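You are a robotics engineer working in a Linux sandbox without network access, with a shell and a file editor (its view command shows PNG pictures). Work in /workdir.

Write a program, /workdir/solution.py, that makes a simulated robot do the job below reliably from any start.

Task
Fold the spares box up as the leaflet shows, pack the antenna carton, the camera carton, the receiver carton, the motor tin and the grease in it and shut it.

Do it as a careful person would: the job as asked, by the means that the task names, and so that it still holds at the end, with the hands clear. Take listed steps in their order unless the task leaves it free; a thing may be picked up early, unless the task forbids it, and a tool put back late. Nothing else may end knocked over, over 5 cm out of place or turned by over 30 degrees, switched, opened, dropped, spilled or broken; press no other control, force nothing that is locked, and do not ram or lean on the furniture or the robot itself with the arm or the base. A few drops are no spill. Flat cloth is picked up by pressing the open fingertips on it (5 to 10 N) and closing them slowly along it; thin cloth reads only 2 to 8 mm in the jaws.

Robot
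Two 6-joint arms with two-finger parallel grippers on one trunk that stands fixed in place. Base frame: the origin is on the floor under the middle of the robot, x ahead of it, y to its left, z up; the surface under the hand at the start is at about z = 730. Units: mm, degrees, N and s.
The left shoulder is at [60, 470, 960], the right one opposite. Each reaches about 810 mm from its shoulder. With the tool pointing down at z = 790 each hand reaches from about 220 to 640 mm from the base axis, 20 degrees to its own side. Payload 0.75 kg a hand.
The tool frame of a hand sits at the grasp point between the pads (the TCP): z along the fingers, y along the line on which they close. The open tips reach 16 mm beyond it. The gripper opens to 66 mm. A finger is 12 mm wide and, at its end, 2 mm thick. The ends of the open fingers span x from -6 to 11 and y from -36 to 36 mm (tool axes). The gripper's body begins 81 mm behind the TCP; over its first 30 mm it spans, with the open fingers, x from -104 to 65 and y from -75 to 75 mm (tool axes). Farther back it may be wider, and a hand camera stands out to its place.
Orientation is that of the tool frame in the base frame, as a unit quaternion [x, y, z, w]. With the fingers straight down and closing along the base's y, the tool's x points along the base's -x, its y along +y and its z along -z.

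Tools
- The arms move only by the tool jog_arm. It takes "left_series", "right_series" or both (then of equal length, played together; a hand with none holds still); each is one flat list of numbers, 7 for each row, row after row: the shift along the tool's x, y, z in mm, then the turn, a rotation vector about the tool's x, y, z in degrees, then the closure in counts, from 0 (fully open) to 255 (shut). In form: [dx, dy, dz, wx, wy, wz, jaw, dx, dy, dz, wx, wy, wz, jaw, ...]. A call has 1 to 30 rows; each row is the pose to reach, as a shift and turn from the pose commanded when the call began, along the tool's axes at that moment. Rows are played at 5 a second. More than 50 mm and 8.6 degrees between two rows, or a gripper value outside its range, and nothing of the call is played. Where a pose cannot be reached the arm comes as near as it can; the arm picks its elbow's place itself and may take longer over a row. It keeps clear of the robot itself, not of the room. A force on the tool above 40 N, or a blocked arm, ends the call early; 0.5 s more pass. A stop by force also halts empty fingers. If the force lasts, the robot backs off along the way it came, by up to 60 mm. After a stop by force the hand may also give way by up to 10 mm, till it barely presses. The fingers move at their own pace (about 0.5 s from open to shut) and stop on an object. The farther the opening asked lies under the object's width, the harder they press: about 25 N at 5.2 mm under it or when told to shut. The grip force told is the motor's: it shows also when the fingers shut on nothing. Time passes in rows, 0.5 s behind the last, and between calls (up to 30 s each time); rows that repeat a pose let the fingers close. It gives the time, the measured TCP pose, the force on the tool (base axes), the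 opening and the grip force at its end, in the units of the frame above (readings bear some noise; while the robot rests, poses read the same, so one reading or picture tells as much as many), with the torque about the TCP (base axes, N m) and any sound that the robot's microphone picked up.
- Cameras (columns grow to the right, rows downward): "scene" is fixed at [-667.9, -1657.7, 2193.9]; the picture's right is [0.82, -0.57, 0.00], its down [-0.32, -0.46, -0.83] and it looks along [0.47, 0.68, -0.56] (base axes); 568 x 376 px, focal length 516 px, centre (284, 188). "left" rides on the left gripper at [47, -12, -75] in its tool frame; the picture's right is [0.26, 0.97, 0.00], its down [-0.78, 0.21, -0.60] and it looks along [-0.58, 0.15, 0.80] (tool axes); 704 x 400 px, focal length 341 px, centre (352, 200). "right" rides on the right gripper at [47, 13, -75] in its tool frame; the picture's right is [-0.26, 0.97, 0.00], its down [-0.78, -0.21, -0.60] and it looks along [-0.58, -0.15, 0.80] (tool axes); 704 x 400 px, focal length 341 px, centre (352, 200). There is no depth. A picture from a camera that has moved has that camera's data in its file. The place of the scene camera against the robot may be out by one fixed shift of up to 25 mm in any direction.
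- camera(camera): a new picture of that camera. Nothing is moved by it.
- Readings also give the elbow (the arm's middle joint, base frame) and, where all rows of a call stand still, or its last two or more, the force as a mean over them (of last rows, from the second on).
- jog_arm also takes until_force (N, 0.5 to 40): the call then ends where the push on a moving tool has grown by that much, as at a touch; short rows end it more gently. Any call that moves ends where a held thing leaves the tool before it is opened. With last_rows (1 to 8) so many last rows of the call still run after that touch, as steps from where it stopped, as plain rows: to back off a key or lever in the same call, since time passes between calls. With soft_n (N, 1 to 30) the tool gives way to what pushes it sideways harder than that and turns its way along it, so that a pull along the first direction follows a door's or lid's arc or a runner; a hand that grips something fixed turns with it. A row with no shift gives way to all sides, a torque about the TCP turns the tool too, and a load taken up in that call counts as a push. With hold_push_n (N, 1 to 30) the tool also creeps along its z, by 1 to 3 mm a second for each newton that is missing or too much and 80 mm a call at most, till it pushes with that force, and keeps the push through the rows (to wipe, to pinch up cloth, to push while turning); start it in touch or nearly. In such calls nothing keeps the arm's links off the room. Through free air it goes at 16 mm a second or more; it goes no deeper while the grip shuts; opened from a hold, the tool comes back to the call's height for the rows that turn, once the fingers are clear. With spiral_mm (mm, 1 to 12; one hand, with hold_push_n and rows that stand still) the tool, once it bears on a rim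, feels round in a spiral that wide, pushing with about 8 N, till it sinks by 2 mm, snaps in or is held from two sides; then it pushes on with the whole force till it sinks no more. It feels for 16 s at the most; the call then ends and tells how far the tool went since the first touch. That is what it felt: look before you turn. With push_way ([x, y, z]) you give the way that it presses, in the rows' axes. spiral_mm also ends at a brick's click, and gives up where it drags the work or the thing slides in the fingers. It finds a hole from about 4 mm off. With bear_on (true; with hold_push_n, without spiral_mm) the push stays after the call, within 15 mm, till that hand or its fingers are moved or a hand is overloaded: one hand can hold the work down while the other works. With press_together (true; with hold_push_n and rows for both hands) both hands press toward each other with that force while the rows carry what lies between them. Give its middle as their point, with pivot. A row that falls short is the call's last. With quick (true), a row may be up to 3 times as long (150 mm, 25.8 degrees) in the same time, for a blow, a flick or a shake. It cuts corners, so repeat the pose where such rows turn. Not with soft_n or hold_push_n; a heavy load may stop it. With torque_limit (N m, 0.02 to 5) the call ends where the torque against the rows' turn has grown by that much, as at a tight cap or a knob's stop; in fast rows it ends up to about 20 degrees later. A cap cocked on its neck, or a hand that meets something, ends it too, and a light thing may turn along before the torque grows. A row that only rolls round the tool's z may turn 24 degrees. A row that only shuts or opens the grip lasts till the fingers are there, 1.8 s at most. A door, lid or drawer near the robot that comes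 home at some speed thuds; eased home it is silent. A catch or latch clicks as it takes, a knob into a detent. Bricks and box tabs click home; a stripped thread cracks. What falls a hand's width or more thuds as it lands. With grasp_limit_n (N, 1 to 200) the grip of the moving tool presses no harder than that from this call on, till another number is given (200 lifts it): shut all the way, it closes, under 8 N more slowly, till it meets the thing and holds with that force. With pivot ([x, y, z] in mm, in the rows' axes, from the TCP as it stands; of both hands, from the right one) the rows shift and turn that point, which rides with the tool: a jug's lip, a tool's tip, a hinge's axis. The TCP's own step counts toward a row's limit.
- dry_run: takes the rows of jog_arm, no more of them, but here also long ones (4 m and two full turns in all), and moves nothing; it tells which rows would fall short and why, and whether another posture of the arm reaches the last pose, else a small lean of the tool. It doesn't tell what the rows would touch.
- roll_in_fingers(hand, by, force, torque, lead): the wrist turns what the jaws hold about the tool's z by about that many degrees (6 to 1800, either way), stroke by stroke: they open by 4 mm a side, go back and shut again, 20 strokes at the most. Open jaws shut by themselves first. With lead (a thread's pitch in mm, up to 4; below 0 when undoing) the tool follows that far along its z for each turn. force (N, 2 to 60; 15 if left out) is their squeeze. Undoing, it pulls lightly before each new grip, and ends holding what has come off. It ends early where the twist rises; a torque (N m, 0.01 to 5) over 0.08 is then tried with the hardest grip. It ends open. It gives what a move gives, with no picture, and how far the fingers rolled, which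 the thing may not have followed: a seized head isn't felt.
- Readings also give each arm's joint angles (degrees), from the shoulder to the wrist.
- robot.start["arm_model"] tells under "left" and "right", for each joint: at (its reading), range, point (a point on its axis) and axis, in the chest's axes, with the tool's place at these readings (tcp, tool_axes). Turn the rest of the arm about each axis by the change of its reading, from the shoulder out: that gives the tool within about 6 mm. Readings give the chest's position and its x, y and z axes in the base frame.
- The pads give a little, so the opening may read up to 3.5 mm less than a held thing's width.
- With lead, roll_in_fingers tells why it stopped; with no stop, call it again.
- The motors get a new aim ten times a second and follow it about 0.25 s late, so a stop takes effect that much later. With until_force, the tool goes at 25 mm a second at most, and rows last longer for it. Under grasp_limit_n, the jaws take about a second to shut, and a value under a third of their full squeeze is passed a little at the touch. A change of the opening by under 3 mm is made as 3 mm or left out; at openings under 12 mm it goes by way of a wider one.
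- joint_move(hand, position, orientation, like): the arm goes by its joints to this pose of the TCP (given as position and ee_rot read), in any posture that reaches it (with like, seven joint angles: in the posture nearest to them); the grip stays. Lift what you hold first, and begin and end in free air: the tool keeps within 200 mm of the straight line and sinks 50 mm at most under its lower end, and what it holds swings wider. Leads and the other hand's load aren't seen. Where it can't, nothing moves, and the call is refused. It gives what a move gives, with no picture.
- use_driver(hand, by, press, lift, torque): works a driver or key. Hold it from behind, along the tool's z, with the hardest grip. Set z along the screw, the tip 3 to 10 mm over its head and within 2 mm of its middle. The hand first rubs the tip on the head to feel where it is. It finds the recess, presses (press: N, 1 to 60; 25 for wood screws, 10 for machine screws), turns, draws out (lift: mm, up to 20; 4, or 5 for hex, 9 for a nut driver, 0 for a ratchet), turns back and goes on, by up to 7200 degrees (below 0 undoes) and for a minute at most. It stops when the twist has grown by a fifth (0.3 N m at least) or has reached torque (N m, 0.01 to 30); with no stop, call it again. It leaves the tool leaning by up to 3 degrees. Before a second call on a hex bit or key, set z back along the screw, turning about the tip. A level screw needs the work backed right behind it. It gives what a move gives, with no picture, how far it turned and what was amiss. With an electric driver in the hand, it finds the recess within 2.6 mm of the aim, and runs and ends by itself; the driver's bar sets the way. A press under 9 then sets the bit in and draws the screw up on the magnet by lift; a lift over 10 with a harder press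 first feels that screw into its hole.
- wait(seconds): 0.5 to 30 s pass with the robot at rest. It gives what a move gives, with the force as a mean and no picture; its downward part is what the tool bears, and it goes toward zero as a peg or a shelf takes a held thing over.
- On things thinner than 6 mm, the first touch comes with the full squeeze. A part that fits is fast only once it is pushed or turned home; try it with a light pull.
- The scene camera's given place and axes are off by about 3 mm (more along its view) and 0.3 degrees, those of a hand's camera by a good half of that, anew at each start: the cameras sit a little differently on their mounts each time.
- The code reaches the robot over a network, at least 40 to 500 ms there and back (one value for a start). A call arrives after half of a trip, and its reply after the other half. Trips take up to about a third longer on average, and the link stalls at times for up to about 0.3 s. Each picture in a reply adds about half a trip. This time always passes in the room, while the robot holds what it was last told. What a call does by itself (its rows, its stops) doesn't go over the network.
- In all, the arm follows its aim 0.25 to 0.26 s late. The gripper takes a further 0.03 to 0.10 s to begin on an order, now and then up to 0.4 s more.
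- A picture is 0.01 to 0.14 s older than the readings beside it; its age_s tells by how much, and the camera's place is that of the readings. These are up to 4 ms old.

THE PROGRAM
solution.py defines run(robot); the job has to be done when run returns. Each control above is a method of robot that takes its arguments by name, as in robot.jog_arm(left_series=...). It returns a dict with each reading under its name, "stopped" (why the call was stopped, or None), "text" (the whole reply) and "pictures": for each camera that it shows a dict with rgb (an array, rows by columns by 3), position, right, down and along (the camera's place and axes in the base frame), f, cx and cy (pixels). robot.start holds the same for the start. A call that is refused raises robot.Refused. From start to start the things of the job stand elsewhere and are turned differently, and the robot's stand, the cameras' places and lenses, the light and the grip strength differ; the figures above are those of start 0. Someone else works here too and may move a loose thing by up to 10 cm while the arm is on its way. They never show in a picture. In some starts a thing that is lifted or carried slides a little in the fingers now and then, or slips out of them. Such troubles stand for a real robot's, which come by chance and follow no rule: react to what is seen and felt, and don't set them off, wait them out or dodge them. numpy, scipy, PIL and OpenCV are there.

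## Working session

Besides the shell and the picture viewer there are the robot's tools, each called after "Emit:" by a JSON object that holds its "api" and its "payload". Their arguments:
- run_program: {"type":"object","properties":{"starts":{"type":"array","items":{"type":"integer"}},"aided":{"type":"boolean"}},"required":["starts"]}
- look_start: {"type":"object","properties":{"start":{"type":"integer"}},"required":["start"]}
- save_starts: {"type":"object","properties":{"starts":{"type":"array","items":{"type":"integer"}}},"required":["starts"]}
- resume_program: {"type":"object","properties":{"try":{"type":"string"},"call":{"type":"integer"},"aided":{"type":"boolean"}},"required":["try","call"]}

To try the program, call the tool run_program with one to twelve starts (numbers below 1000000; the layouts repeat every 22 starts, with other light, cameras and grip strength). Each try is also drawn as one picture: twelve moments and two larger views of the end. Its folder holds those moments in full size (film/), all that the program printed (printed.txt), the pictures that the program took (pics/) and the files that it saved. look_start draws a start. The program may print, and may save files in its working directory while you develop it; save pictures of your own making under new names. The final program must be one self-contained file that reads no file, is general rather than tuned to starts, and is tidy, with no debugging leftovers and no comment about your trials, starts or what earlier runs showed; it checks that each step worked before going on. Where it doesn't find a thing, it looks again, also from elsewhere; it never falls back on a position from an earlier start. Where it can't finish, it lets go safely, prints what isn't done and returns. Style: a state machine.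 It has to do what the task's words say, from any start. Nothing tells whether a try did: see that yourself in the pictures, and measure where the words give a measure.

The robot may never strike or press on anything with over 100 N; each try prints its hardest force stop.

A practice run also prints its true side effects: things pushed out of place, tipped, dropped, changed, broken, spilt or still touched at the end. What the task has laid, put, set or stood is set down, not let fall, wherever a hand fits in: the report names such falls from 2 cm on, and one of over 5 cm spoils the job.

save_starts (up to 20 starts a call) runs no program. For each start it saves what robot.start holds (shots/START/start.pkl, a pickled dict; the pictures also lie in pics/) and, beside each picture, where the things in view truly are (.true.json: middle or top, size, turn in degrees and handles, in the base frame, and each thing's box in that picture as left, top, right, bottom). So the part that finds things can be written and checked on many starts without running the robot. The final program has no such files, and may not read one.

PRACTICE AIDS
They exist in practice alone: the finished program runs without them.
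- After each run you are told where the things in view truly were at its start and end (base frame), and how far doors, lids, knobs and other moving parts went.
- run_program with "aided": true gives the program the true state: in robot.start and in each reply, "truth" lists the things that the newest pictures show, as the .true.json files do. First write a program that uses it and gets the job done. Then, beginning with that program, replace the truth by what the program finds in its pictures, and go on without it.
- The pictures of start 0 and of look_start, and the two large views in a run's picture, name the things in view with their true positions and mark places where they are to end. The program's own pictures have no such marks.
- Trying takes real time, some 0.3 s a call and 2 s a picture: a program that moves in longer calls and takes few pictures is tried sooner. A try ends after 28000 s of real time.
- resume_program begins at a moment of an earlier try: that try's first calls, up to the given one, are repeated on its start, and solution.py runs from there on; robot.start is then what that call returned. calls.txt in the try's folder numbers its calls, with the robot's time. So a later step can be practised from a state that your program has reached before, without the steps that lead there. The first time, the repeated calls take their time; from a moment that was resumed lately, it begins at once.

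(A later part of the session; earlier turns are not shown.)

```bash
cd /workdir && cat src/1_geo.py
```

```text
"""Folds the spares box, packs the five spares in it and shuts it.

The hand cameras first measure the flat card from several postures, which calibrates both arms. After that every
move is planned in the box's own frame (u towards the lid, v to its left, z up from the table) and is checked by
fitting a hinged model of the card to a new picture. Units are mm, degrees and N.
"""
from collections import Counter, namedtuple
from dataclasses import dataclass
from enum import Enum
from itertools import product

import cv2
import numpy as np
from scipy.spatial.transform import Rotation

TABLE = 730.0
STAND_FRONT, STAND_TOP = 176.0, 838.0
SIGN = {"left": 1, "right": -1}
OTHER = {"left": "right", "right": "left"}


class Trouble(Exception):
    """A step did not work out."""


# ---------------------------------------------------------------------------------------------------- geometry

def frame(shift=(0, 0, 0), turn=(0, 0, 0)):
    pose = np.eye(4)
    pose[:3, :3] = cv2.Rodrigues(np.radians(np.asarray(turn, float)))[0]
    pose[:3, 3] = shift
    return pose


def at(x, y, z):
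    return frame((x, y, z))


def rx(angle):
    return frame(turn=(angle, 0, 0))


def ry(angle):
    return frame(turn=(0, angle, 0))


def rz(angle):
    return frame(turn=(0, 0, angle))


def on_table(x, y, yaw=0.0):
    return frame((x, y, TABLE), (0, 0, yaw))


def yaw_of(pose):
    return float(np.degrees(np.arctan2(pose[1, 0], pose[0, 0])))


def inverse(pose):
    result = np.eye(4)
    result[:3, :3] = pose[:3, :3].T
    result[:3, 3] = -pose[:3, :3].T @ pose[:3, 3]
    return result


def apply(pose, points):
    return np.asarray(points, float) @ pose[:3, :3].T + pose[:3, 3]


def step_between(start, end):
    """Shift and rotation vector that lead from one pose to another, in the axes of the first."""
    step = inverse(start) @ end
    return np.r_[step[:3, 3], Rotation.from_matrix(step[:3, :3]).as_rotvec(degrees=True)]


def apart(start, end):
    step = step_between(start, end)
    return np.linalg.norm(step[:3]), np.linalg.norm(step[3:])


def blend(start, end, share):
    step = step_between(start, end) * share
    return start @ frame(step[:3], step[3:])


def raised(pose, height):
    return at(0, 0, height) @ pose


def glide(start, end, parts=6):
    """Level poses along a straight line, turning the shorter way about the vertical."""
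    turn = (yaw_of(end) - yaw_of(start) + 180) % 360 - 180
    return [frame(start[:3, 3] + (end[:3, 3] - start[:3, 3]) * share, (0, 0, yaw_of(start) + turn * share))
            for share in np.linspace(0, 1, parts + 1)]


def ray(angle):
    """Direction (y, z) of a panel that lay towards -y and has been folded by this angle."""
    return np.array([-np.cos(np.radians(angle)), np.sin(np.radians(angle))])


def tween(keys, parts):
    """The key rows with evenly spaced rows between them."""
    keys = np.array(keys, float)
    return [keys[0]] + [a + (b - a) * k / parts for a, b in zip(keys, keys[1:]) for k in range(1, parts + 1)]


def block(xs, ys, zs):
    return np.array(list(product(xs, ys, zs)), float)


DOWN = ry(180)
MIRROR = np.diag([1.0, -1.0, 1.0, 1.0])
FINGERTIPS = at(-3, 0, -16)


# -------------------------------------------------------------------------------------------------------- arms

def finger_solids(gap):
    finger = [np.vstack([block((-2, 9), (0, 2.5), (17.5,)), block((-27, 27), (5, 26), (-47,))]),
              block((-27, 29), (5, 30), (-72, -47))]
    return [(part + (0, gap / 2, 0)) * (1, s, 1) for part in finger for s in (1, -1)]


HAND_SOLIDS = [block((-26, 28), (-80, 80), (-101, -69)), block((-107, -30), (-25, 25), (-148, -92)),
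               block((25, 70), (-33, 33), (-100, -64)), block((-40, 40), (-40, 40), (-260, -98))]


class Arm:
    """One arm's kinematics, as built and as calibrated."""

    UPPER, FOREARM, WRIST = np.array([59.55, 0.0, 300.0]), 300.0, 199.7
    RANGE = np.array([[-175, 175], [-104, 70], [18, 178], [-175, 175], [8, 126], [-175, 175]], float)
    # Expected errors of: joint zeros, shoulder place and tilt, elbow, forearm, camera place and axes.
    SPREAD = np.array([.8, .4, .5, 2.5, 2, 2.5, 4, 4, 4, .3, .3] + [1.4] * 6 + [1.6] * 3 + [.15] * 3)
    PERFECT = np.zeros(len(SPREAD))

    def __init__(self, name):
        self.shoulder = np.array([60.0, 470.0 * SIGN[name], 960.0])
        self.sense = np.array([-SIGN[name], 1, 1, -SIGN[name], 1, -SIGN[name]])
        self.errors = self.PERFECT.copy()

    def links(self, joints, errors):
        a = (joints + errors[:6]) * self.sense
        chain = [frame(self.shoulder + errors[6:9], (*errors[9:11], 0)) @ rz(a[0])]
        for link in (ry(a[1]), frame(self.UPPER + errors[11:14], (0, a[2] - 90, 0)),
                     frame(errors[14:17] + (self.FOREARM, 0, 0), (a[3], 0, 0)), ry(a[4]),
                     frame((self.WRIST, 0, 0), (a[5], 0, 0)), ry(90)):
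            chain.append(chain[-1] @ link)
        return chain

    def read_pose(self, joints):
        return self.links(joints, self.PERFECT)[-1]

    def true_pose(self, joints):
        return self.links(joints, self.errors)[-1]

    def camera(self, joints, mount, errors=None):
        errors = self.errors if errors is None else errors
        return self.links(joints, errors)[-1] @ mount @ frame(errors[17:20], errors[20:23])

    def read_joints(self, pose, side=1):
        """Joint angles at which the arm would read this pose, with the wrist bent to this side."""
        wrist = pose[:3, 3] - self.WRIST * pose[:3, 2] - self.shoulder
        upper, crank = np.linalg.norm(self.UPPER), np.degrees(np.arctan2(self.UPPER[0], self.UPPER[2]))
        span = np.clip(np.linalg.norm(wrist), 20, upper + self.FOREARM - 1e-6)
        waist = np.degrees(np.arctan2(wrist[1], wrist[0]))
        rise = np.degrees(np.arctan2(wrist[2], np.hypot(wrist[0], wrist[1])))
        spread = np.degrees(np.arccos((upper ** 2 + span ** 2 - self.FOREARM ** 2) / (2 * upper * span)))
        bend = np.degrees(np.arccos((upper ** 2 + self.FOREARM ** 2 - span ** 2) / (2 * upper * self.FOREARM)))
        shoulder, elbow = 90 - rise - spread - crank, 180 - bend + crank
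        r = inverse(rz(waist) @ ry(shoulder + elbow - 90)) @ pose @ ry(-90)
        pitch = np.degrees(np.arccos(np.clip(r[0, 0], -1, 1)))
        roll, spin = np.degrees(np.arctan2(side * r[[1, 0], [0, 1]], side * r[[2, 0], [0, 2]] * (-1, 1)))
        return self.sense * (waist, shoulder, elbow, roll, side * pitch, spin)

    def solve(self, pose):
        """Joint readings at which the tool truly has this pose; a pose out of reach gives a stretched arm."""
        goal = pose
        for _ in range(3):
            joints = self.read_joints(goal) - self.errors[:6]
            goal = goal @ inverse(self.true_pose(joints)) @ pose
        return joints

    def margin(self, joints):
        """Degrees left to the nearest joint limit or to a straight wrist."""
        return min(np.min(joints - self.RANGE[:, 0]), np.min(self.RANGE[:, 1] - joints))

    def room(self, poses):
        """The least margin along a path; negative if the wrist would flip or the hand meet the robot's stand."""
        path = np.array([self.solve(pose) for pose in poses])
        x, _, z = np.vstack([apply(pose, np.vstack(HAND_SOLIDS)) for pose in poses]).T
        if np.any(np.abs(np.diff(path, axis=0)) > 70) or np.any((x < STAND_FRONT) & (z < STAND_TOP)):
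            return -1.0
        return min(map(self.margin, path))

    def torques(self, joints, force):
        """Joint torques (N m) that make the tool push with this force."""
        chain = self.links(joints, self.errors)
        return self.sense * [np.cross(link[:3, axis], chain[-1][:3, 3] - link[:3, 3]) @ force / 1000
                             for link, axis in zip(chain, (2, 1, 1, 0, 1, 0))]


@dataclass
class Way:
    """A waypoint: true tool pose, jaw opening, and the force that the tool is to push with (base axes)."""
    pose: np.ndarray
    gap: float
    force: np.ndarray = (0.0, 0.0, 0.0)

    def towards(self, other, share):
        return Way(blend(self.pose, other.pose, share), self.gap + (other.gap - self.gap) * share,
                   np.add(self.force, np.subtract(other.force, self.force) * share))

    def slack(self):
        return Way(self.pose, self.gap)

    def raised(self, height):
        return Way(raised(self.pose, height), self.gap)


class Hand:
    """A hand's readings, and the commands that bring its soft, sticky joints to a waypoint."""

    FRICTION = np.array([.14, .68, .5, .2, .28, .25])
    STIFFNESS = np.array([1.2, 3.5, 3.8, .8, 2.3, .5])

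    def __init__(self, name, reply):
        self.name, self.arm = name, Arm(name)
        self.trend, self.drift = np.zeros(6), np.zeros(6)
        self.read(reply)
        self.aim = Way(self.pose, self.gap)
        self.sent = self.reading

    def read(self, reply):
        turn = Rotation.from_quat(reply[self.name + "_ee_rot"]).as_rotvec(degrees=True)
        self.reading = frame(reply[self.name + "_position"], turn)
        self.joints = self.arm.read_joints(self.reading, 1 if reply[self.name + "_joint angles"][5] > 0 else -1)
        self.gap = reply[self.name + "_finger_gap"]

    @property
    def pose(self):
        return self.arm.true_pose(self.joints)

    def settle(self):
        """Takes the place where the hand stands as its aim."""
        self.aim = Way(self.pose, self.aim.gap)

    def commands(self, start, ways):
        joints, result = self.arm.solve(start.pose), []
        for way in ways:
            before, joints = joints, self.arm.solve(way.pose)
            if self.arm.margin(joints) < 0.5:
                raise Trouble(f"the {self.name} hand cannot reach {way.pose[:3, 3].round()}")
            self.trend = np.clip(self.trend + (joints - before) / 0.06, -1, 1)
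            wrist = way.pose[:3, 3] - Arm.WRIST * way.pose[:3, 2] - self.arm.shoulder
            sag = np.array([0, 0.0019 * np.hypot(wrist[0], wrist[1]), .43, 0, 0, 0])
            lead = self.FRICTION * self.trend + self.arm.torques(joints, way.force) / self.STIFFNESS
            result.append((self.arm.read_pose(joints - sag - self.drift + lead), way.gap))
        return result

    def learn(self, joints_before):
        """Takes the lag that is left after a move through free air into account."""
        wanted = self.arm.solve(self.aim.pose)
        moved = (np.abs(self.trend) > 0.99) & (np.abs(wanted - joints_before) > 0.1)
        self.drift = np.clip(self.drift + 0.8 * moved * (self.joints - wanted), -0.8, 0.8)


class Rig:
    """Both hands, and all calls to the robot."""

    def __init__(self, robot):
        self.robot = robot
        self.hands = {name: Hand(name, robot.start) for name in SIGN}
        self.heard = ""

    def call(self, control, **arguments):
        try:
            reply = getattr(self.robot, control)(**arguments)
        except self.robot.Refused as refusal:
            raise Trouble(f"{control} was refused: {refusal}") from refusal
        if "left_position" in reply:
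            for hand in self.hands.values():
                hand.read(reply)
        self.heard += reply.get("heard") or ""
        return reply

    def swing(self, name, pose):
        """A joint move; afterwards the commanded pose is known exactly."""
        hand = self.hands[name]
        joints = hand.arm.solve(pose)
        command = hand.arm.read_pose(joints)
        self.call("joint_move", hand=name, position=command[:3, 3].tolist(),
                  orientation=Rotation.from_matrix(command[:3, :3]).as_quat().tolist(),
                  like=np.insert(joints, 2, 0).tolist())
        hand.sent = command
        hand.settle()

    def play(self, paths, step=25, turn=7, dwell=0, free=False, **options):
        """Runs hands through their waypoints, which are paired one to one. With free, no contact is expected."""
        hands = [self.hands[name] for name in paths]
        if free:
            for hand in hands:
                hand.settle()
        count = max(len(path) for path in paths.values())
        keys = [[hand.aim, *paths[hand.name]] + paths[hand.name][-1:] * (count - len(paths[hand.name])) for hand in hands]
        dense = [[] for _ in hands]
        for i in range(count):
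            size = max(max(*np.divide(apart(key[i].pose, key[i + 1].pose), (step, turn)),
                           np.linalg.norm(np.subtract(key[i + 1].force, key[i].force)) / 6) for key in keys)
            parts = max(1, int(np.ceil(size - 1e-6)))
            for ways, key in zip(dense, keys):
                ways += [key[i].towards(key[i + 1], k / parts) for k in range(1, parts + 1)]
        rows = [hand.commands(hand.aim, ways + ways[-1:] * dwell) for hand, ways in zip(hands, dense)]
        before = [hand.joints for hand in hands]
        for hand, key in zip(hands, keys):
            hand.aim = key[-1]
        self.send(hands, list(zip(*rows)), options)
        if free:
            for hand, joints in zip(hands, before):
                hand.learn(joints)

    def send(self, hands, rows, options):
        """Sends rows of (command, gap), one pair for each hand, in as many calls as they need."""
        short, last = [], [hand.sent for hand in hands]
        for row in rows:
            parts = 1 + int(max(max(np.divide(apart(a, b), (48, 8.4))) for a, (b, _) in zip(last, row)))
            short += [[(blend(a, b, k / parts), gap) for a, (b, gap) in zip(last, row)] for k in range(1, parts + 1)]
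            last = [command for command, _ in row]
        for first in range(0, len(short), 30):
            series = {}
            for hand, column in zip(hands, zip(*short[first:first + 30])):
                series[hand.name + "_series"] = [round(float(value), 3) for command, gap in column for value in
                                                 (*step_between(hand.sent, command), np.clip(255 - gap * 255 / 66, 0, 255))]
                hand.sent = column[-1][0]
            reply = self.call("jog_arm", **series, **options)
            reason = reply["stopped"] or next((key for key in reply if "out of reach" in key), None)
            if reason:
                for hand in self.hands.values():
                    hand.sent = hand.reading
                    hand.settle()
                raise Trouble(reason)

    def route(self, name, goal, clear):
        """Waypoints up to a clear height, over to the goal with all joints turning evenly, and down."""
        hand = self.hands[name]
        start, end = (raised(pose, max(0, TABLE + clear + 16 - pose[2, 3])) for pose in (hand.pose, goal.pose))
        first, last = hand.arm.solve(start), hand.arm.solve(end)
        ways = [Way(start, hand.aim.gap)]
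        parts = 1 + int(np.abs(last - first).max() / 20)
        for share in np.arange(1, parts) / parts:
            pose = hand.arm.true_pose(first + (last - first) * share)
            dip = start[2, 3] + (end[2, 3] - start[2, 3]) * share - pose[2, 3]
            ways.append(Way(raised(pose, max(dip, 0)), hand.aim.gap + (goal.gap - hand.aim.gap) * share))
        return ways + [Way(end, goal.gap), goal]

    def go(self, name, *ways, clear=85, exact=True):
        """Travels to the first waypoint from above, on through the others, and corrects what is left."""
        hand = self.hands[name]
        self.play({name: self.route(name, ways[0], clear) + list(ways[1:])}, step=30, turn=8, free=True)
        for _ in range(2 * exact):
            if apart(hand.pose, hand.aim.pose)[0] > 1.2:
                self.play({name: [hand.aim]}, free=True)

    def rest(self, *names):
        """Eases hands off what they touch and takes them out of the way."""
        for name in names:
            hand, home = self.hands[name], at(330, 300 * SIGN[name], 930) @ rx(-15 * SIGN[name]) @ DOWN
            if np.any(hand.aim.force):
                hand.settle()
                self.play({name: [hand.aim, hand.aim.raised(10)]}, step=10)
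            if apart(hand.pose, home)[0] > 25:
                self.go(name, Way(home, hand.aim.gap), clear=130, exact=False)


class Bench:
    """Writes a hand's moves in a frame whose -y points to that hand's side, as for the right hand."""

    def __init__(self, rig, name, pose):
        self.rig, self.hand, self.pose = rig, rig.hands[name], pose
        self.flip = MIRROR if name == "left" else np.eye(4)

    def go(self, *ways, **options):
        self.rig.go(self.hand.name, *ways, **options)

    def play(self, *ways, **options):
        self.rig.play({self.hand.name: list(ways)}, **options)

    def way(self, tool, gap, force=(0, 0)):
        axes = self.pose @ self.flip
        return Way(axes @ tool @ self.flip, gap, axes[:3, 1:3] @ force)

    def tips(self, point, lean, gap, force=(0, 0), offset=0.0):
        """Puts the middle of the fingertips at (y, z); the hand leans to its own side."""
        return self.way(at(0, *point) @ rx(lean) @ DOWN @ FINGERTIPS @ at(0, -offset, 0), gap, force)

    def outer(self, point, lean, gap, force=(0, 0)):
        return self.tips(point, lean, gap, force, -gap / 2)

    def inner(self, point, lean, gap, force=(0, 0)):
        return self.tips(point, lean, gap, force, gap / 2 + 1)

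    def outer_place(self):
        tool = self.flip @ inverse(self.pose) @ self.hand.pose @ self.flip
        return apply(tool, (3, -self.hand.gap / 2, 16))[1:]
```

```bash
cd /workdir && cat src/2_vis.py
```

```text
# ---------------------------------------------------------------------------------------------------- the card

CARD = 3.0
SIDE_V, EAR_U, WING_V, WING_U = 86.0, 58.0, 80.5, 174.0
FRONT_U, BACK_U, LID_U, FLAP_U = 61.5, 62.0, 107.3, 220.0
WALL, WALL_TOP = 45.0, 7.6


def card_panels():
    """For each panel: its parent, a point and the direction of its crease, and its outline on the flat card."""
    def strip(u0, u1, v):
        return [(u0, -v), (u1, -v), (u1, v), (u0, v)]

    panels = {
        "base": (None, (0, 0), (1, 0), strip(-FRONT_U, BACK_U, 86.5)),
        "front wall": ("base", (-FRONT_U, 0), (0, 1), strip(-106.5, -FRONT_U, 87.5)),
        "wall top": ("front wall", (-106.5, 0), (0, 1), strip(-114.1, -106.5, 84.3)),
        "inner wall": ("wall top", (-114.1, 0), (0, 1), strip(-158.4, -114.1, 83)),
        "back wall": ("base", (BACK_U, 0), (0, -1), strip(BACK_U, LID_U, 87.4)),
        "lid": ("back wall", (LID_U, 0), (0, -1), strip(LID_U, FLAP_U, 83.2)),
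        "flap": ("lid", (FLAP_U, 0), (0, -1), [(FLAP_U, -77.6), (256.8, -65.8), (256.8, 65.8), (FLAP_U, 77.6)])}
    for name, s in SIGN.items():
        for part, parent, point, axis, outline in (
                ("side", "base", (0, s * SIDE_V), (s, 0), [(-59.6, 86), (59.6, 86), (59.6, 132), (-59.6, 132)]),
                ("front ear", name + " side", (-EAR_U, 0), (0, 1),
                 [(-118.5, 89.8), (-58, 89.8), (-58, 130.1), (-98.5, 130.1), (-118.5, 120.1)]),
                ("back ear", name + " side", (EAR_U, 0), (0, -1),
                 [(58, 89.8), (110.3, 89.8), (110.3, 120.1), (90.3, 130.1), (58, 130.1)]),
                ("wing", "lid", (0, s * WING_V), (s, 0), [(213.7, 82), (198.8, 119.5), (154, 119.5), (138.6, 112),
                                                          (125.4, 102.4), (116.7, 93.8), (112.3, 87.3), (110.6, 82)]),
                ("tab", "inner wall", (0, 0), (0, 1), [(-161, 30), (-158.4, 30), (-158.4, 63), (-161, 63)])):
            panels[f"{name} {part}"] = (parent, point, axis, [(u, s * v) for u, v in outline])
    return panels


class Card:
    """The hinged model of the card, with sample points along all its edges."""

    def __init__(self):
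        self.panels = card_panels()
        self.corners, samples = [], []
        for index, (*_, outline) in enumerate(self.panels.values()):
            outline = np.array(outline, float)
            self.corners.append(np.array([(*point, z) for point in outline for z in (0, CARD)]))
            for a, b in zip(outline, np.roll(outline, -1, 0)):
                length = np.linalg.norm(b - a)
                count = int(length / 4)
                samples += [(index, *(a + (b - a) * (k + 0.5) / count), z, *(b - a) / length, 0)
                            for k in range(count) for z in (0, CARD)]
        samples = np.array(samples)
        self.owner, self.points, self.tangents = samples[:, 0].astype(int), samples[:, 1:4], samples[:, 4:]

    def frames(self, pose, angles):
        frames = {None: pose}
        for name, (parent, point, axis, _) in self.panels.items():
            frames[name] = frames[parent]
            if angles.get(name):
                crease = np.array([*point, CARD / 2])
                frames[name] = frames[parent] @ frame(crease, np.multiply([*axis, 0], angles[name])) @ frame(-crease)
        return np.array([frames[name] for name in self.panels])

    def solids(self, pose, angles):
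        return [apply(panel, corners) for panel, corners in zip(self.frames(pose, angles), self.corners)]

    def samples(self, pose, angles, chosen=slice(None)):
        frames = self.frames(pose, angles)[self.owner[chosen]]
        return (np.einsum("nij,nj->ni", frames[:, :3, :3], self.points[chosen]) + frames[:, :3, 3],
                np.einsum("nij,nj->ni", frames[:, :3, :3], self.tangents[chosen]))


MODEL = Card()


# ---------------------------------------------------------------------------------------------------- pictures

def fill_hull(mask, points, value):
    cv2.fillConvexPoly(mask, cv2.convexHull(np.round(points * 8).astype(np.int32)), value, shift=3)


class View:
    """What a camera sees from one place, past the solids that block it."""

    def __init__(self, camera, lens, blockers):
        self.camera, self.to_camera = camera, inverse(camera)
        self.focal, self.centre, self.shape = lens
        self.free = cv2.erode(1 - self.silhouette(blockers), np.ones((11, 11), np.uint8))

    def pixels(self, points):
        seen = apply(self.to_camera, points)
        return self.centre + self.focal * seen[..., :2] / np.maximum(seen[..., 2:], 1.0)

    def silhouette(self, solids):
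        mask, near = np.zeros(self.shape, np.uint8), 3.0
        for solid in solids:
            seen = apply(self.to_camera, solid)
            front, behind = seen[seen[:, 2] > near], seen[seen[:, 2] <= near]
            if len(front):
                cuts = [a + (b - a) * (a[2] - near) / (a[2] - b[2]) for b in behind for a in front]
                front = np.vstack([front, *cuts])
                fill_hull(mask, self.centre + self.focal * front[:, :2] / front[:, 2:], 1)
        return mask

    @staticmethod
    def sample(image, pixels, method=cv2.INTER_LINEAR):
        pixels = pixels.astype(np.float32)
        return cv2.remap(image, pixels[..., 0], pixels[..., 1], method, borderValue=0)

    def plan(self, image, centre, half, cell, height):
        """The image redrawn on a level square round this point; rows run along x, columns along y."""
        steps = np.arange(-half, half + 1) * cell
        x, y = np.meshgrid(centre[0] + steps, centre[1] + steps, indexing="ij")
        return self.sample(image, self.pixels(np.stack([x, y, np.full_like(x, height)], -1)))

    def cast(self, points, height):
        """Where the rays from the camera through these points meet a level plane."""
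        eye = self.camera[:3, 3]
        return (eye + (points - eye) * (eye[2] - height) / np.maximum(eye[2] - points[..., 2:], 1e-3))[..., :2]

    def ground(self, pixel, height):
        return self.cast(apply(self.camera, [*(np.subtract(pixel, self.centre) / self.focal), 1]), height)

    def outline(self, pose, angles):
        """The model's samples that lie on its visible silhouette: indices, pixels and outward normals."""
        points, tangents = MODEL.samples(pose, angles)
        pixels = self.pixels(points)
        along = self.pixels(points + tangents) - pixels
        normals = along[:, ::-1] * (1, -1) / (np.linalg.norm(along, axis=1, keepdims=True) + 1e-9)
        across = pixels[:, None] + normals[:, None] * np.array([-4, -2.5, -1.3, 0, 1.3, 2.5, 4])[:, None]
        inside = self.sample(self.silhouette(MODEL.solids(pose, angles)), across, cv2.INTER_NEAREST)
        outward = inside[:, :2].all(1) & ~inside[:, 4:].any(1)
        inward = inside[:, 5:].all(1) & ~inside[:, :3].any(1)
        normals[inward] *= -1
        chosen = np.flatnonzero((outward | inward) & self.sample(self.free, across, cv2.INTER_NEAREST).all(1))
        return chosen, pixels[chosen], normals[chosen]

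    def slopes(self, pose, angles, loose, outline):
        """How far the outline moves outward for each shift and turn of the box and for each loose crease."""
        chosen, pixels, normals = outline
        nudged = [(pose @ frame(*np.split(step, 2)), angles) for step in np.eye(6) * 0.01]
        nudged += [(pose, {**angles, name: angles[name] + 0.01}) for name in loose]
        return np.array([((self.pixels(MODEL.samples(*state, chosen)[0]) - pixels) * normals).sum(1) / 0.01
                         for state in nudged]).T


class Picture(View):
    """A view with its image, split into brightness and two colour ratios that shading does not change."""

    def __init__(self, camera, lens, blockers, rgb, white):
        super().__init__(camera, lens, blockers)
        logs = np.log(cv2.GaussianBlur(rgb.astype(np.float32), (0, 0), 0.7) + 4)
        self.light = logs.mean(2)
        warm, green = logs[..., 0] - logs[..., 2], logs[..., 1] - (logs[..., 0] + logs[..., 2]) / 2
        if white is None:
            lit = (self.free > 0) & (self.light > np.log(35))
            white = np.percentile(warm[lit], 20) + 0.01, np.median(green[lit & (warm < np.percentile(warm[lit], 30))])
        self.white, self.warm, self.green = white, warm - white[0], green - white[1]
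        self.usable = self.free * ((self.warm < 1.0) & (self.warm > -0.3) & (np.abs(self.green - 0.02) < 0.16))
        self.card = (np.clip((self.warm - 0.2) / 0.1, -1, 1) * self.usable).astype(np.float32)

    def edges(self, pixels, normals, radius):
        """Distance along each normal to the card's edge, NaN where none shows."""
        pitch = max(0.5, radius / 16)
        width = max(3, round(3 / pitch))
        half = int(radius / pitch) + width + 1
        steps = np.arange(-half, half + 1) * pitch
        across = pixels[:, None] + normals[:, None] * steps[:, None]
        warm = np.cumsum(np.pad(np.clip(self.sample(self.warm, across), -0.1, 0.5), ((0, 0), (1, 0))), 1)
        bad = np.cumsum(np.pad(self.sample(self.usable, across, cv2.INTER_NEAREST) == 0, ((0, 0), (1, 0))), 1)
        i = np.arange(width, len(steps) - width)
        inner, outer = (warm[:, i] - warm[:, i - width]) / width, (warm[:, i + width + 1] - warm[:, i + 1]) / width
        drop = inner - outer
        valid = (bad[:, i + width + 1] == bad[:, i - width]) & (inner > 0.17) & (outer < 0.27) & (drop > 0.13)
        before, peak, after = drop[:, :-2], drop[:, 1:-1], drop[:, 2:]
        valid, offsets = valid[:, 1:-1] & (peak >= before) & (peak >= after), steps[i[1:-1]]
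        best = np.arange(len(pixels)), np.argmax(valid * peak * (1 - 0.35 * (offsets / offsets[-1]) ** 2), 1)
        vertex = 0.5 * (before - after)[best] / np.minimum((before - 2 * peak + after)[best], -1e-4)
        return np.where(valid[best], offsets[best[1]] + pitch * vertex, np.nan)

    def overlap(self, pose, angles):
        """Card pixels less other pixels that the model covers."""
        return float(np.sum(self.card * self.silhouette(MODEL.solids(pose, angles))))

    def match(self, evidence, solids, around, reach, cell, height, yaws):
        """The place and yaw near a point at which the solids' silhouette covers the most evidence."""
        shadows = [[self.cast(apply(on_table(*around, yaw), solid), height) - around for solid in solids] for yaw in yaws]
        size = int(max(np.abs(part).max() for shadow in shadows for part in shadow) / cell) + 2
        slide = int(reach / cell)
        plan = self.plan(evidence, around, size + slide, cell, height)
        best = -np.inf, None
        for yaw, shadow in zip(yaws, shadows):
            template = np.zeros((2 * size + 1,) * 2, np.float32)
            for part in shadow:
                fill_hull(template, part[:, ::-1] / cell + size, 1.0)
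            _, score, _, (column, row) = cv2.minMaxLoc(cv2.matchTemplate(plan, template, cv2.TM_CCORR))
            if score > best[0]:
                best = score, on_table(*(np.subtract((row, column), slide) * cell + around), yaw)
        return best[1]


# --------------------------------------------------------------------------------------------- finding the box

Fit = namedtuple("Fit", "pose angles information found share")
CALIBRATED, UNCALIBRATED = (30, 30, 1.0, 0.25, 0.25, 10), (40, 40, 15, 4, 4, 10)


def align(picture, pose, angles, loose, spread, radii=(24, 12, 6, 3, 3)):
    """Fits the box's pose and its loose creases to the card's edges in a picture."""
    prior = 1 / np.r_[spread, np.full(len(loose), 5.0)] ** 2
    change = np.zeros(len(prior))
    fit = Fit(pose, angles, np.zeros((6, 6)), 0, 0.0)
    for radius in radii:
        outline = picture.outline(fit.pose, fit.angles)
        if len(outline[0]) < 30:
            return fit._replace(found=0, share=0.0)
        offsets = picture.edges(*outline[1:], radius)
        seen = ~np.isnan(offsets)
        slopes, offsets = picture.slopes(fit.pose, fit.angles, loose, outline)[seen], offsets[seen]
        step = np.zeros(len(prior))
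        for shrink in (4, 6, 8, 10):
            scale = max(0.6, radius / shrink)
            weighted = slopes.T * 0.25 / (scale ** 2 + (offsets - slopes @ step) ** 2)
            step = np.linalg.solve(weighted @ slopes + np.diag(prior), weighted @ offsets - prior * change)
        change += step
        found = int(np.sum(np.abs(offsets - slopes @ step) < 1.5))
        fit = Fit(fit.pose @ frame(step[:3], step[3:6]),
                  {**fit.angles, **{name: fit.angles[name] + d for name, d in zip(loose, step[6:])}},
                  (weighted @ slopes)[:6, :6], found, found / len(seen))
    return fit


def search(picture, angles, yaws):
    """The rough pose of the box, wherever it is in the picture."""
    solids = MODEL.solids(np.eye(4), angles)
    pose = picture.match(picture.card, solids, picture.ground(picture.centre, TABLE), 260, 5.0, TABLE, yaws)
    return picture.match(picture.card, solids, pose[:2, 3], 20, 3.0, TABLE, yaw_of(pose) + np.arange(-8, 9, 2))


def measure(picture, pose, guesses, moved):
    """The best fit from several guesses of the crease angles; the moved creases are searched widely."""
    def scan(place, angles):
        for name in moved:
            tries = [{**angles, name: angles[name] + d} for d in range(-30, 31, 3)]
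            angles = max(tries, key=lambda a, now=angles[name]: picture.overlap(place, a) - 6 * abs(a[name] - now))
        return angles

    fits = []
    for angles in guesses:
        loose = [name for name, angle in angles.items() if angle or name in moved]
        place = align(picture, pose, angles, [], CALIBRATED, (30, 16, 8, 4)).pose
        place = on_table(*place[:2, 3], yaw_of(place))
        fits.append(align(picture, place, scan(place, angles), loose, CALIBRATED, (10, 6, 4, 3, 3)))
    return max(fits, key=lambda fit: picture.overlap(fit.pose, fit.angles) + 300 * (fit is fits[0]))


Sighting = namedtuple("Sighting", "name joints mount box_in_camera information")


def calibrate(arms, sightings, box):
    """Fits both arms' errors and the flat card's place to all sightings. Returns that place and the worst misfit."""
    count = len(Arm.SPREAD)
    first = dict(zip(arms, (3, 3 + count)))
    values = np.r_[box[:2, 3], yaw_of(box), *(arm.errors for arm in arms.values())]
    prior = np.r_[np.zeros(3), np.tile(Arm.SPREAD, 2) ** -2.0]

    def misfit(sighting, x):
        errors = x[first[sighting.name]:][:count]
        camera = arms[sighting.name].camera(sighting.joints, sighting.mount, errors)
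        return step_between(camera @ sighting.box_in_camera, on_table(*x[:3]))

    floor = np.diag([.3, .3, .3, .05, .05, .05]) ** 2
    weights = [s.information @ np.linalg.inv(np.eye(6) + floor @ s.information) for s in sightings]
    for _ in range(3):
        matrix, gradient = np.diag(prior + 1e-6), prior * values
        for sighting, weight in zip(sightings, weights):
            now, slopes = misfit(sighting, values), np.zeros((6, len(values)))
            for i in (0, 1, 2, *range(first[sighting.name], first[sighting.name] + count)):
                slopes[:, i] = (misfit(sighting, values + 0.01 * (np.arange(len(values)) == i)) - now) / 0.01
            matrix, gradient = matrix + slopes.T @ weight @ slopes, gradient + slopes.T @ weight @ now
        values = values - np.linalg.solve(matrix, gradient)
    for name, arm in arms.items():
        arm.errors = values[first[name]:][:count]
    return on_table(*values[:3]), max(misfit(s, values) @ w @ misfit(s, values) for s, w in zip(sightings, weights))


# ------------------------------------------------------------------------------------------ finding the spares

@dataclass
class Spare:
    name: str
    size: tuple     # length, width and height
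    hue: float      # direction of its colour in the plane of the two colour ratios; the tin has none
    hand: str
    slot: tuple     # u, v and the yaw of its length in the box
    grip: float = 0.0  # where it is taken along its length

    @property
    def round(self):
        return self.size[0] == self.size[1]

    def solid(self, bottom=0.0):
        length, width, height = self.size
        if self.round:
            return np.array([(*ray(a) * width / 2, z) for a in range(0, 360, 15) for z in (bottom, height)])
        return block((-length / 2, length / 2), (-width / 2, width / 2), (bottom, height))


SPARES = (Spare("camera carton", (46, 38, 21), 186, "left", (-19, -46, 0)),
          Spare("receiver carton", (56, 34, 18), 95, "left", (-14, 48, 0)),
          Spare("motor tin", (46, 46, 22), None, "right", (-10, 2, 90)),
          Spare("grease", (36, 36, 20), 20, "right", (30, -46, 0)),
          Spare("antenna carton", (92, 24, 20), -22, "right", (38, 26, 90), -14))


def find_coloured(picture, spare, floor):
    """Pose of a carton, or of the jar by its lid, standing this high over the table; None if it is not in full view."""
    off_hue = np.abs((np.degrees(np.arctan2(picture.green, picture.warm)) - spare.hue + 180) % 360 - 180)
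    warm_colour = abs(spare.hue) < 45
    mask = (np.hypot(picture.warm, picture.green) > (0.62 if warm_colour else 0.24)) & (off_hue < (11 if warm_colour else 32))
    mask = cv2.morphologyEx((mask & (picture.free > 0)).astype(np.uint8), cv2.MORPH_CLOSE, np.ones((5, 5), np.uint8))
    blobs = sorted(cv2.findContours(mask, cv2.RETR_EXTERNAL, cv2.CHAIN_APPROX_SIMPLE)[0], key=cv2.contourArea)
    solid = spare.solid(spare.size[2] - 7 if spare.round else 0) + (0, 0, floor)
    top = TABLE + floor + spare.size[2]
    for blob in blobs[:-4:-1]:
        if cv2.contourArea(blob) < 120:
            break
        hull = np.zeros(picture.shape, np.uint8)
        cv2.fillConvexPoly(hull, cv2.convexHull(blob), 1)
        evidence = ((2.0 * hull - 1) * picture.free).astype(np.float32)
        pose = on_table(*picture.ground(np.argwhere(hull).mean(0)[::-1], top - spare.size[2] / 3))
        if np.linalg.norm(pose[:3, 3] - picture.camera[:3, 3]) > 2 * (picture.camera[2, 3] - TABLE):
            continue
        for reach, cell, yaws in ((20, 1.5, np.arange(0, 180, 6)), (4, 0.6, np.arange(-5, 6))):
            pose = picture.match(evidence, [solid], pose[:2, 3], reach, cell, top, [0] if spare.round else yaw_of(pose) + yaws)
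        shape = picture.silhouette([apply(pose, solid)])
        area = cv2.contourArea(cv2.convexHull(picture.pixels(apply(pose, solid)).astype(np.float32)))
        if np.sum(shape * picture.free) > 0.88 * area and np.sum(shape & hull) > 0.78 * np.sum((shape | hull) * picture.free):
            return raised(pose, floor)
    return None


def find_tin(picture, spare, floor):
    """Pose of the tin, by the dark label with its light lettering in the middle of its bare lid."""
    top, radius = TABLE + floor + spare.size[2], 20
    centre = picture.ground(picture.centre, top)
    half = int(0.9 * (picture.camera[2, 3] - top))
    plan = cv2.GaussianBlur(picture.plan(picture.light, centre, half, 1.0, top), (0, 0), 1.0)
    grey = (picture.free * (np.hypot(picture.warm, picture.green) < 0.26)).astype(np.float32)
    x, y = np.mgrid[-radius:radius + 1, -radius:radius + 1].astype(np.float32)
    disc = (np.hypot(x, y) <= radius).astype(np.float32)
    disc /= disc.sum()
    clean = cv2.filter2D(picture.plan(grey, centre, half, 1.0, top), -1, disc) > 0.95
    contrast = np.sqrt(np.maximum(cv2.filter2D(plan ** 2, -1, disc) - cv2.filter2D(plan, -1, disc) ** 2, 0.15 ** 2))
    best = 0.72, None
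    for angle in range(0, 180, 10):
        along, across = np.abs(x * ray(angle)[0] + y * ray(angle)[1]), np.abs(x * ray(angle)[1] - y * ray(angle)[0])
        label = 1.0 - ((along < 16) & (across < 7)) + 0.75 * ((along < 14) & (across < 3))
        label = cv2.GaussianBlur(label.astype(np.float32), (0, 0), 1.2)
        label -= np.sum(label * disc)
        kernel = label * disc / np.sqrt(np.sum(label ** 2 * disc))
        _, score, _, (column, row) = cv2.minMaxLoc(cv2.filter2D(plan, -1, kernel) / contrast * clean)
        if score > best[0]:
            best = score, raised(on_table(*(centre + (row, column) - half)), floor)
    return best[1]


def find_spare(picture, spare, floor=0.0):
    return (find_tin if spare.hue is None else find_coloured)(picture, spare, floor)


def bare_table(pictures, centre, half, cell):
    """A plan of where the pictures show smooth, grey table and nothing else."""
    seen, busy = False, False
    for picture in pictures:
        light = cv2.GaussianBlur(picture.light, (0, 0), 1.0)
        slope = np.hypot(cv2.Sobel(light, cv2.CV_32F, 1, 0), cv2.Sobel(light, cv2.CV_32F, 0, 1)) / 8
        marked = (slope > 0.028) | (np.hypot(picture.warm, picture.green) > 0.3)
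        marked = cv2.dilate((marked * picture.free).astype(np.uint8), np.ones((5, 5), np.uint8))
        seen = seen | (picture.plan(picture.free, centre, half, cell, TABLE) > 0)
        busy = busy | (picture.plan(marked, centre, half, cell, TABLE) > 0)
    return (seen & ~busy).astype(np.uint8)
```

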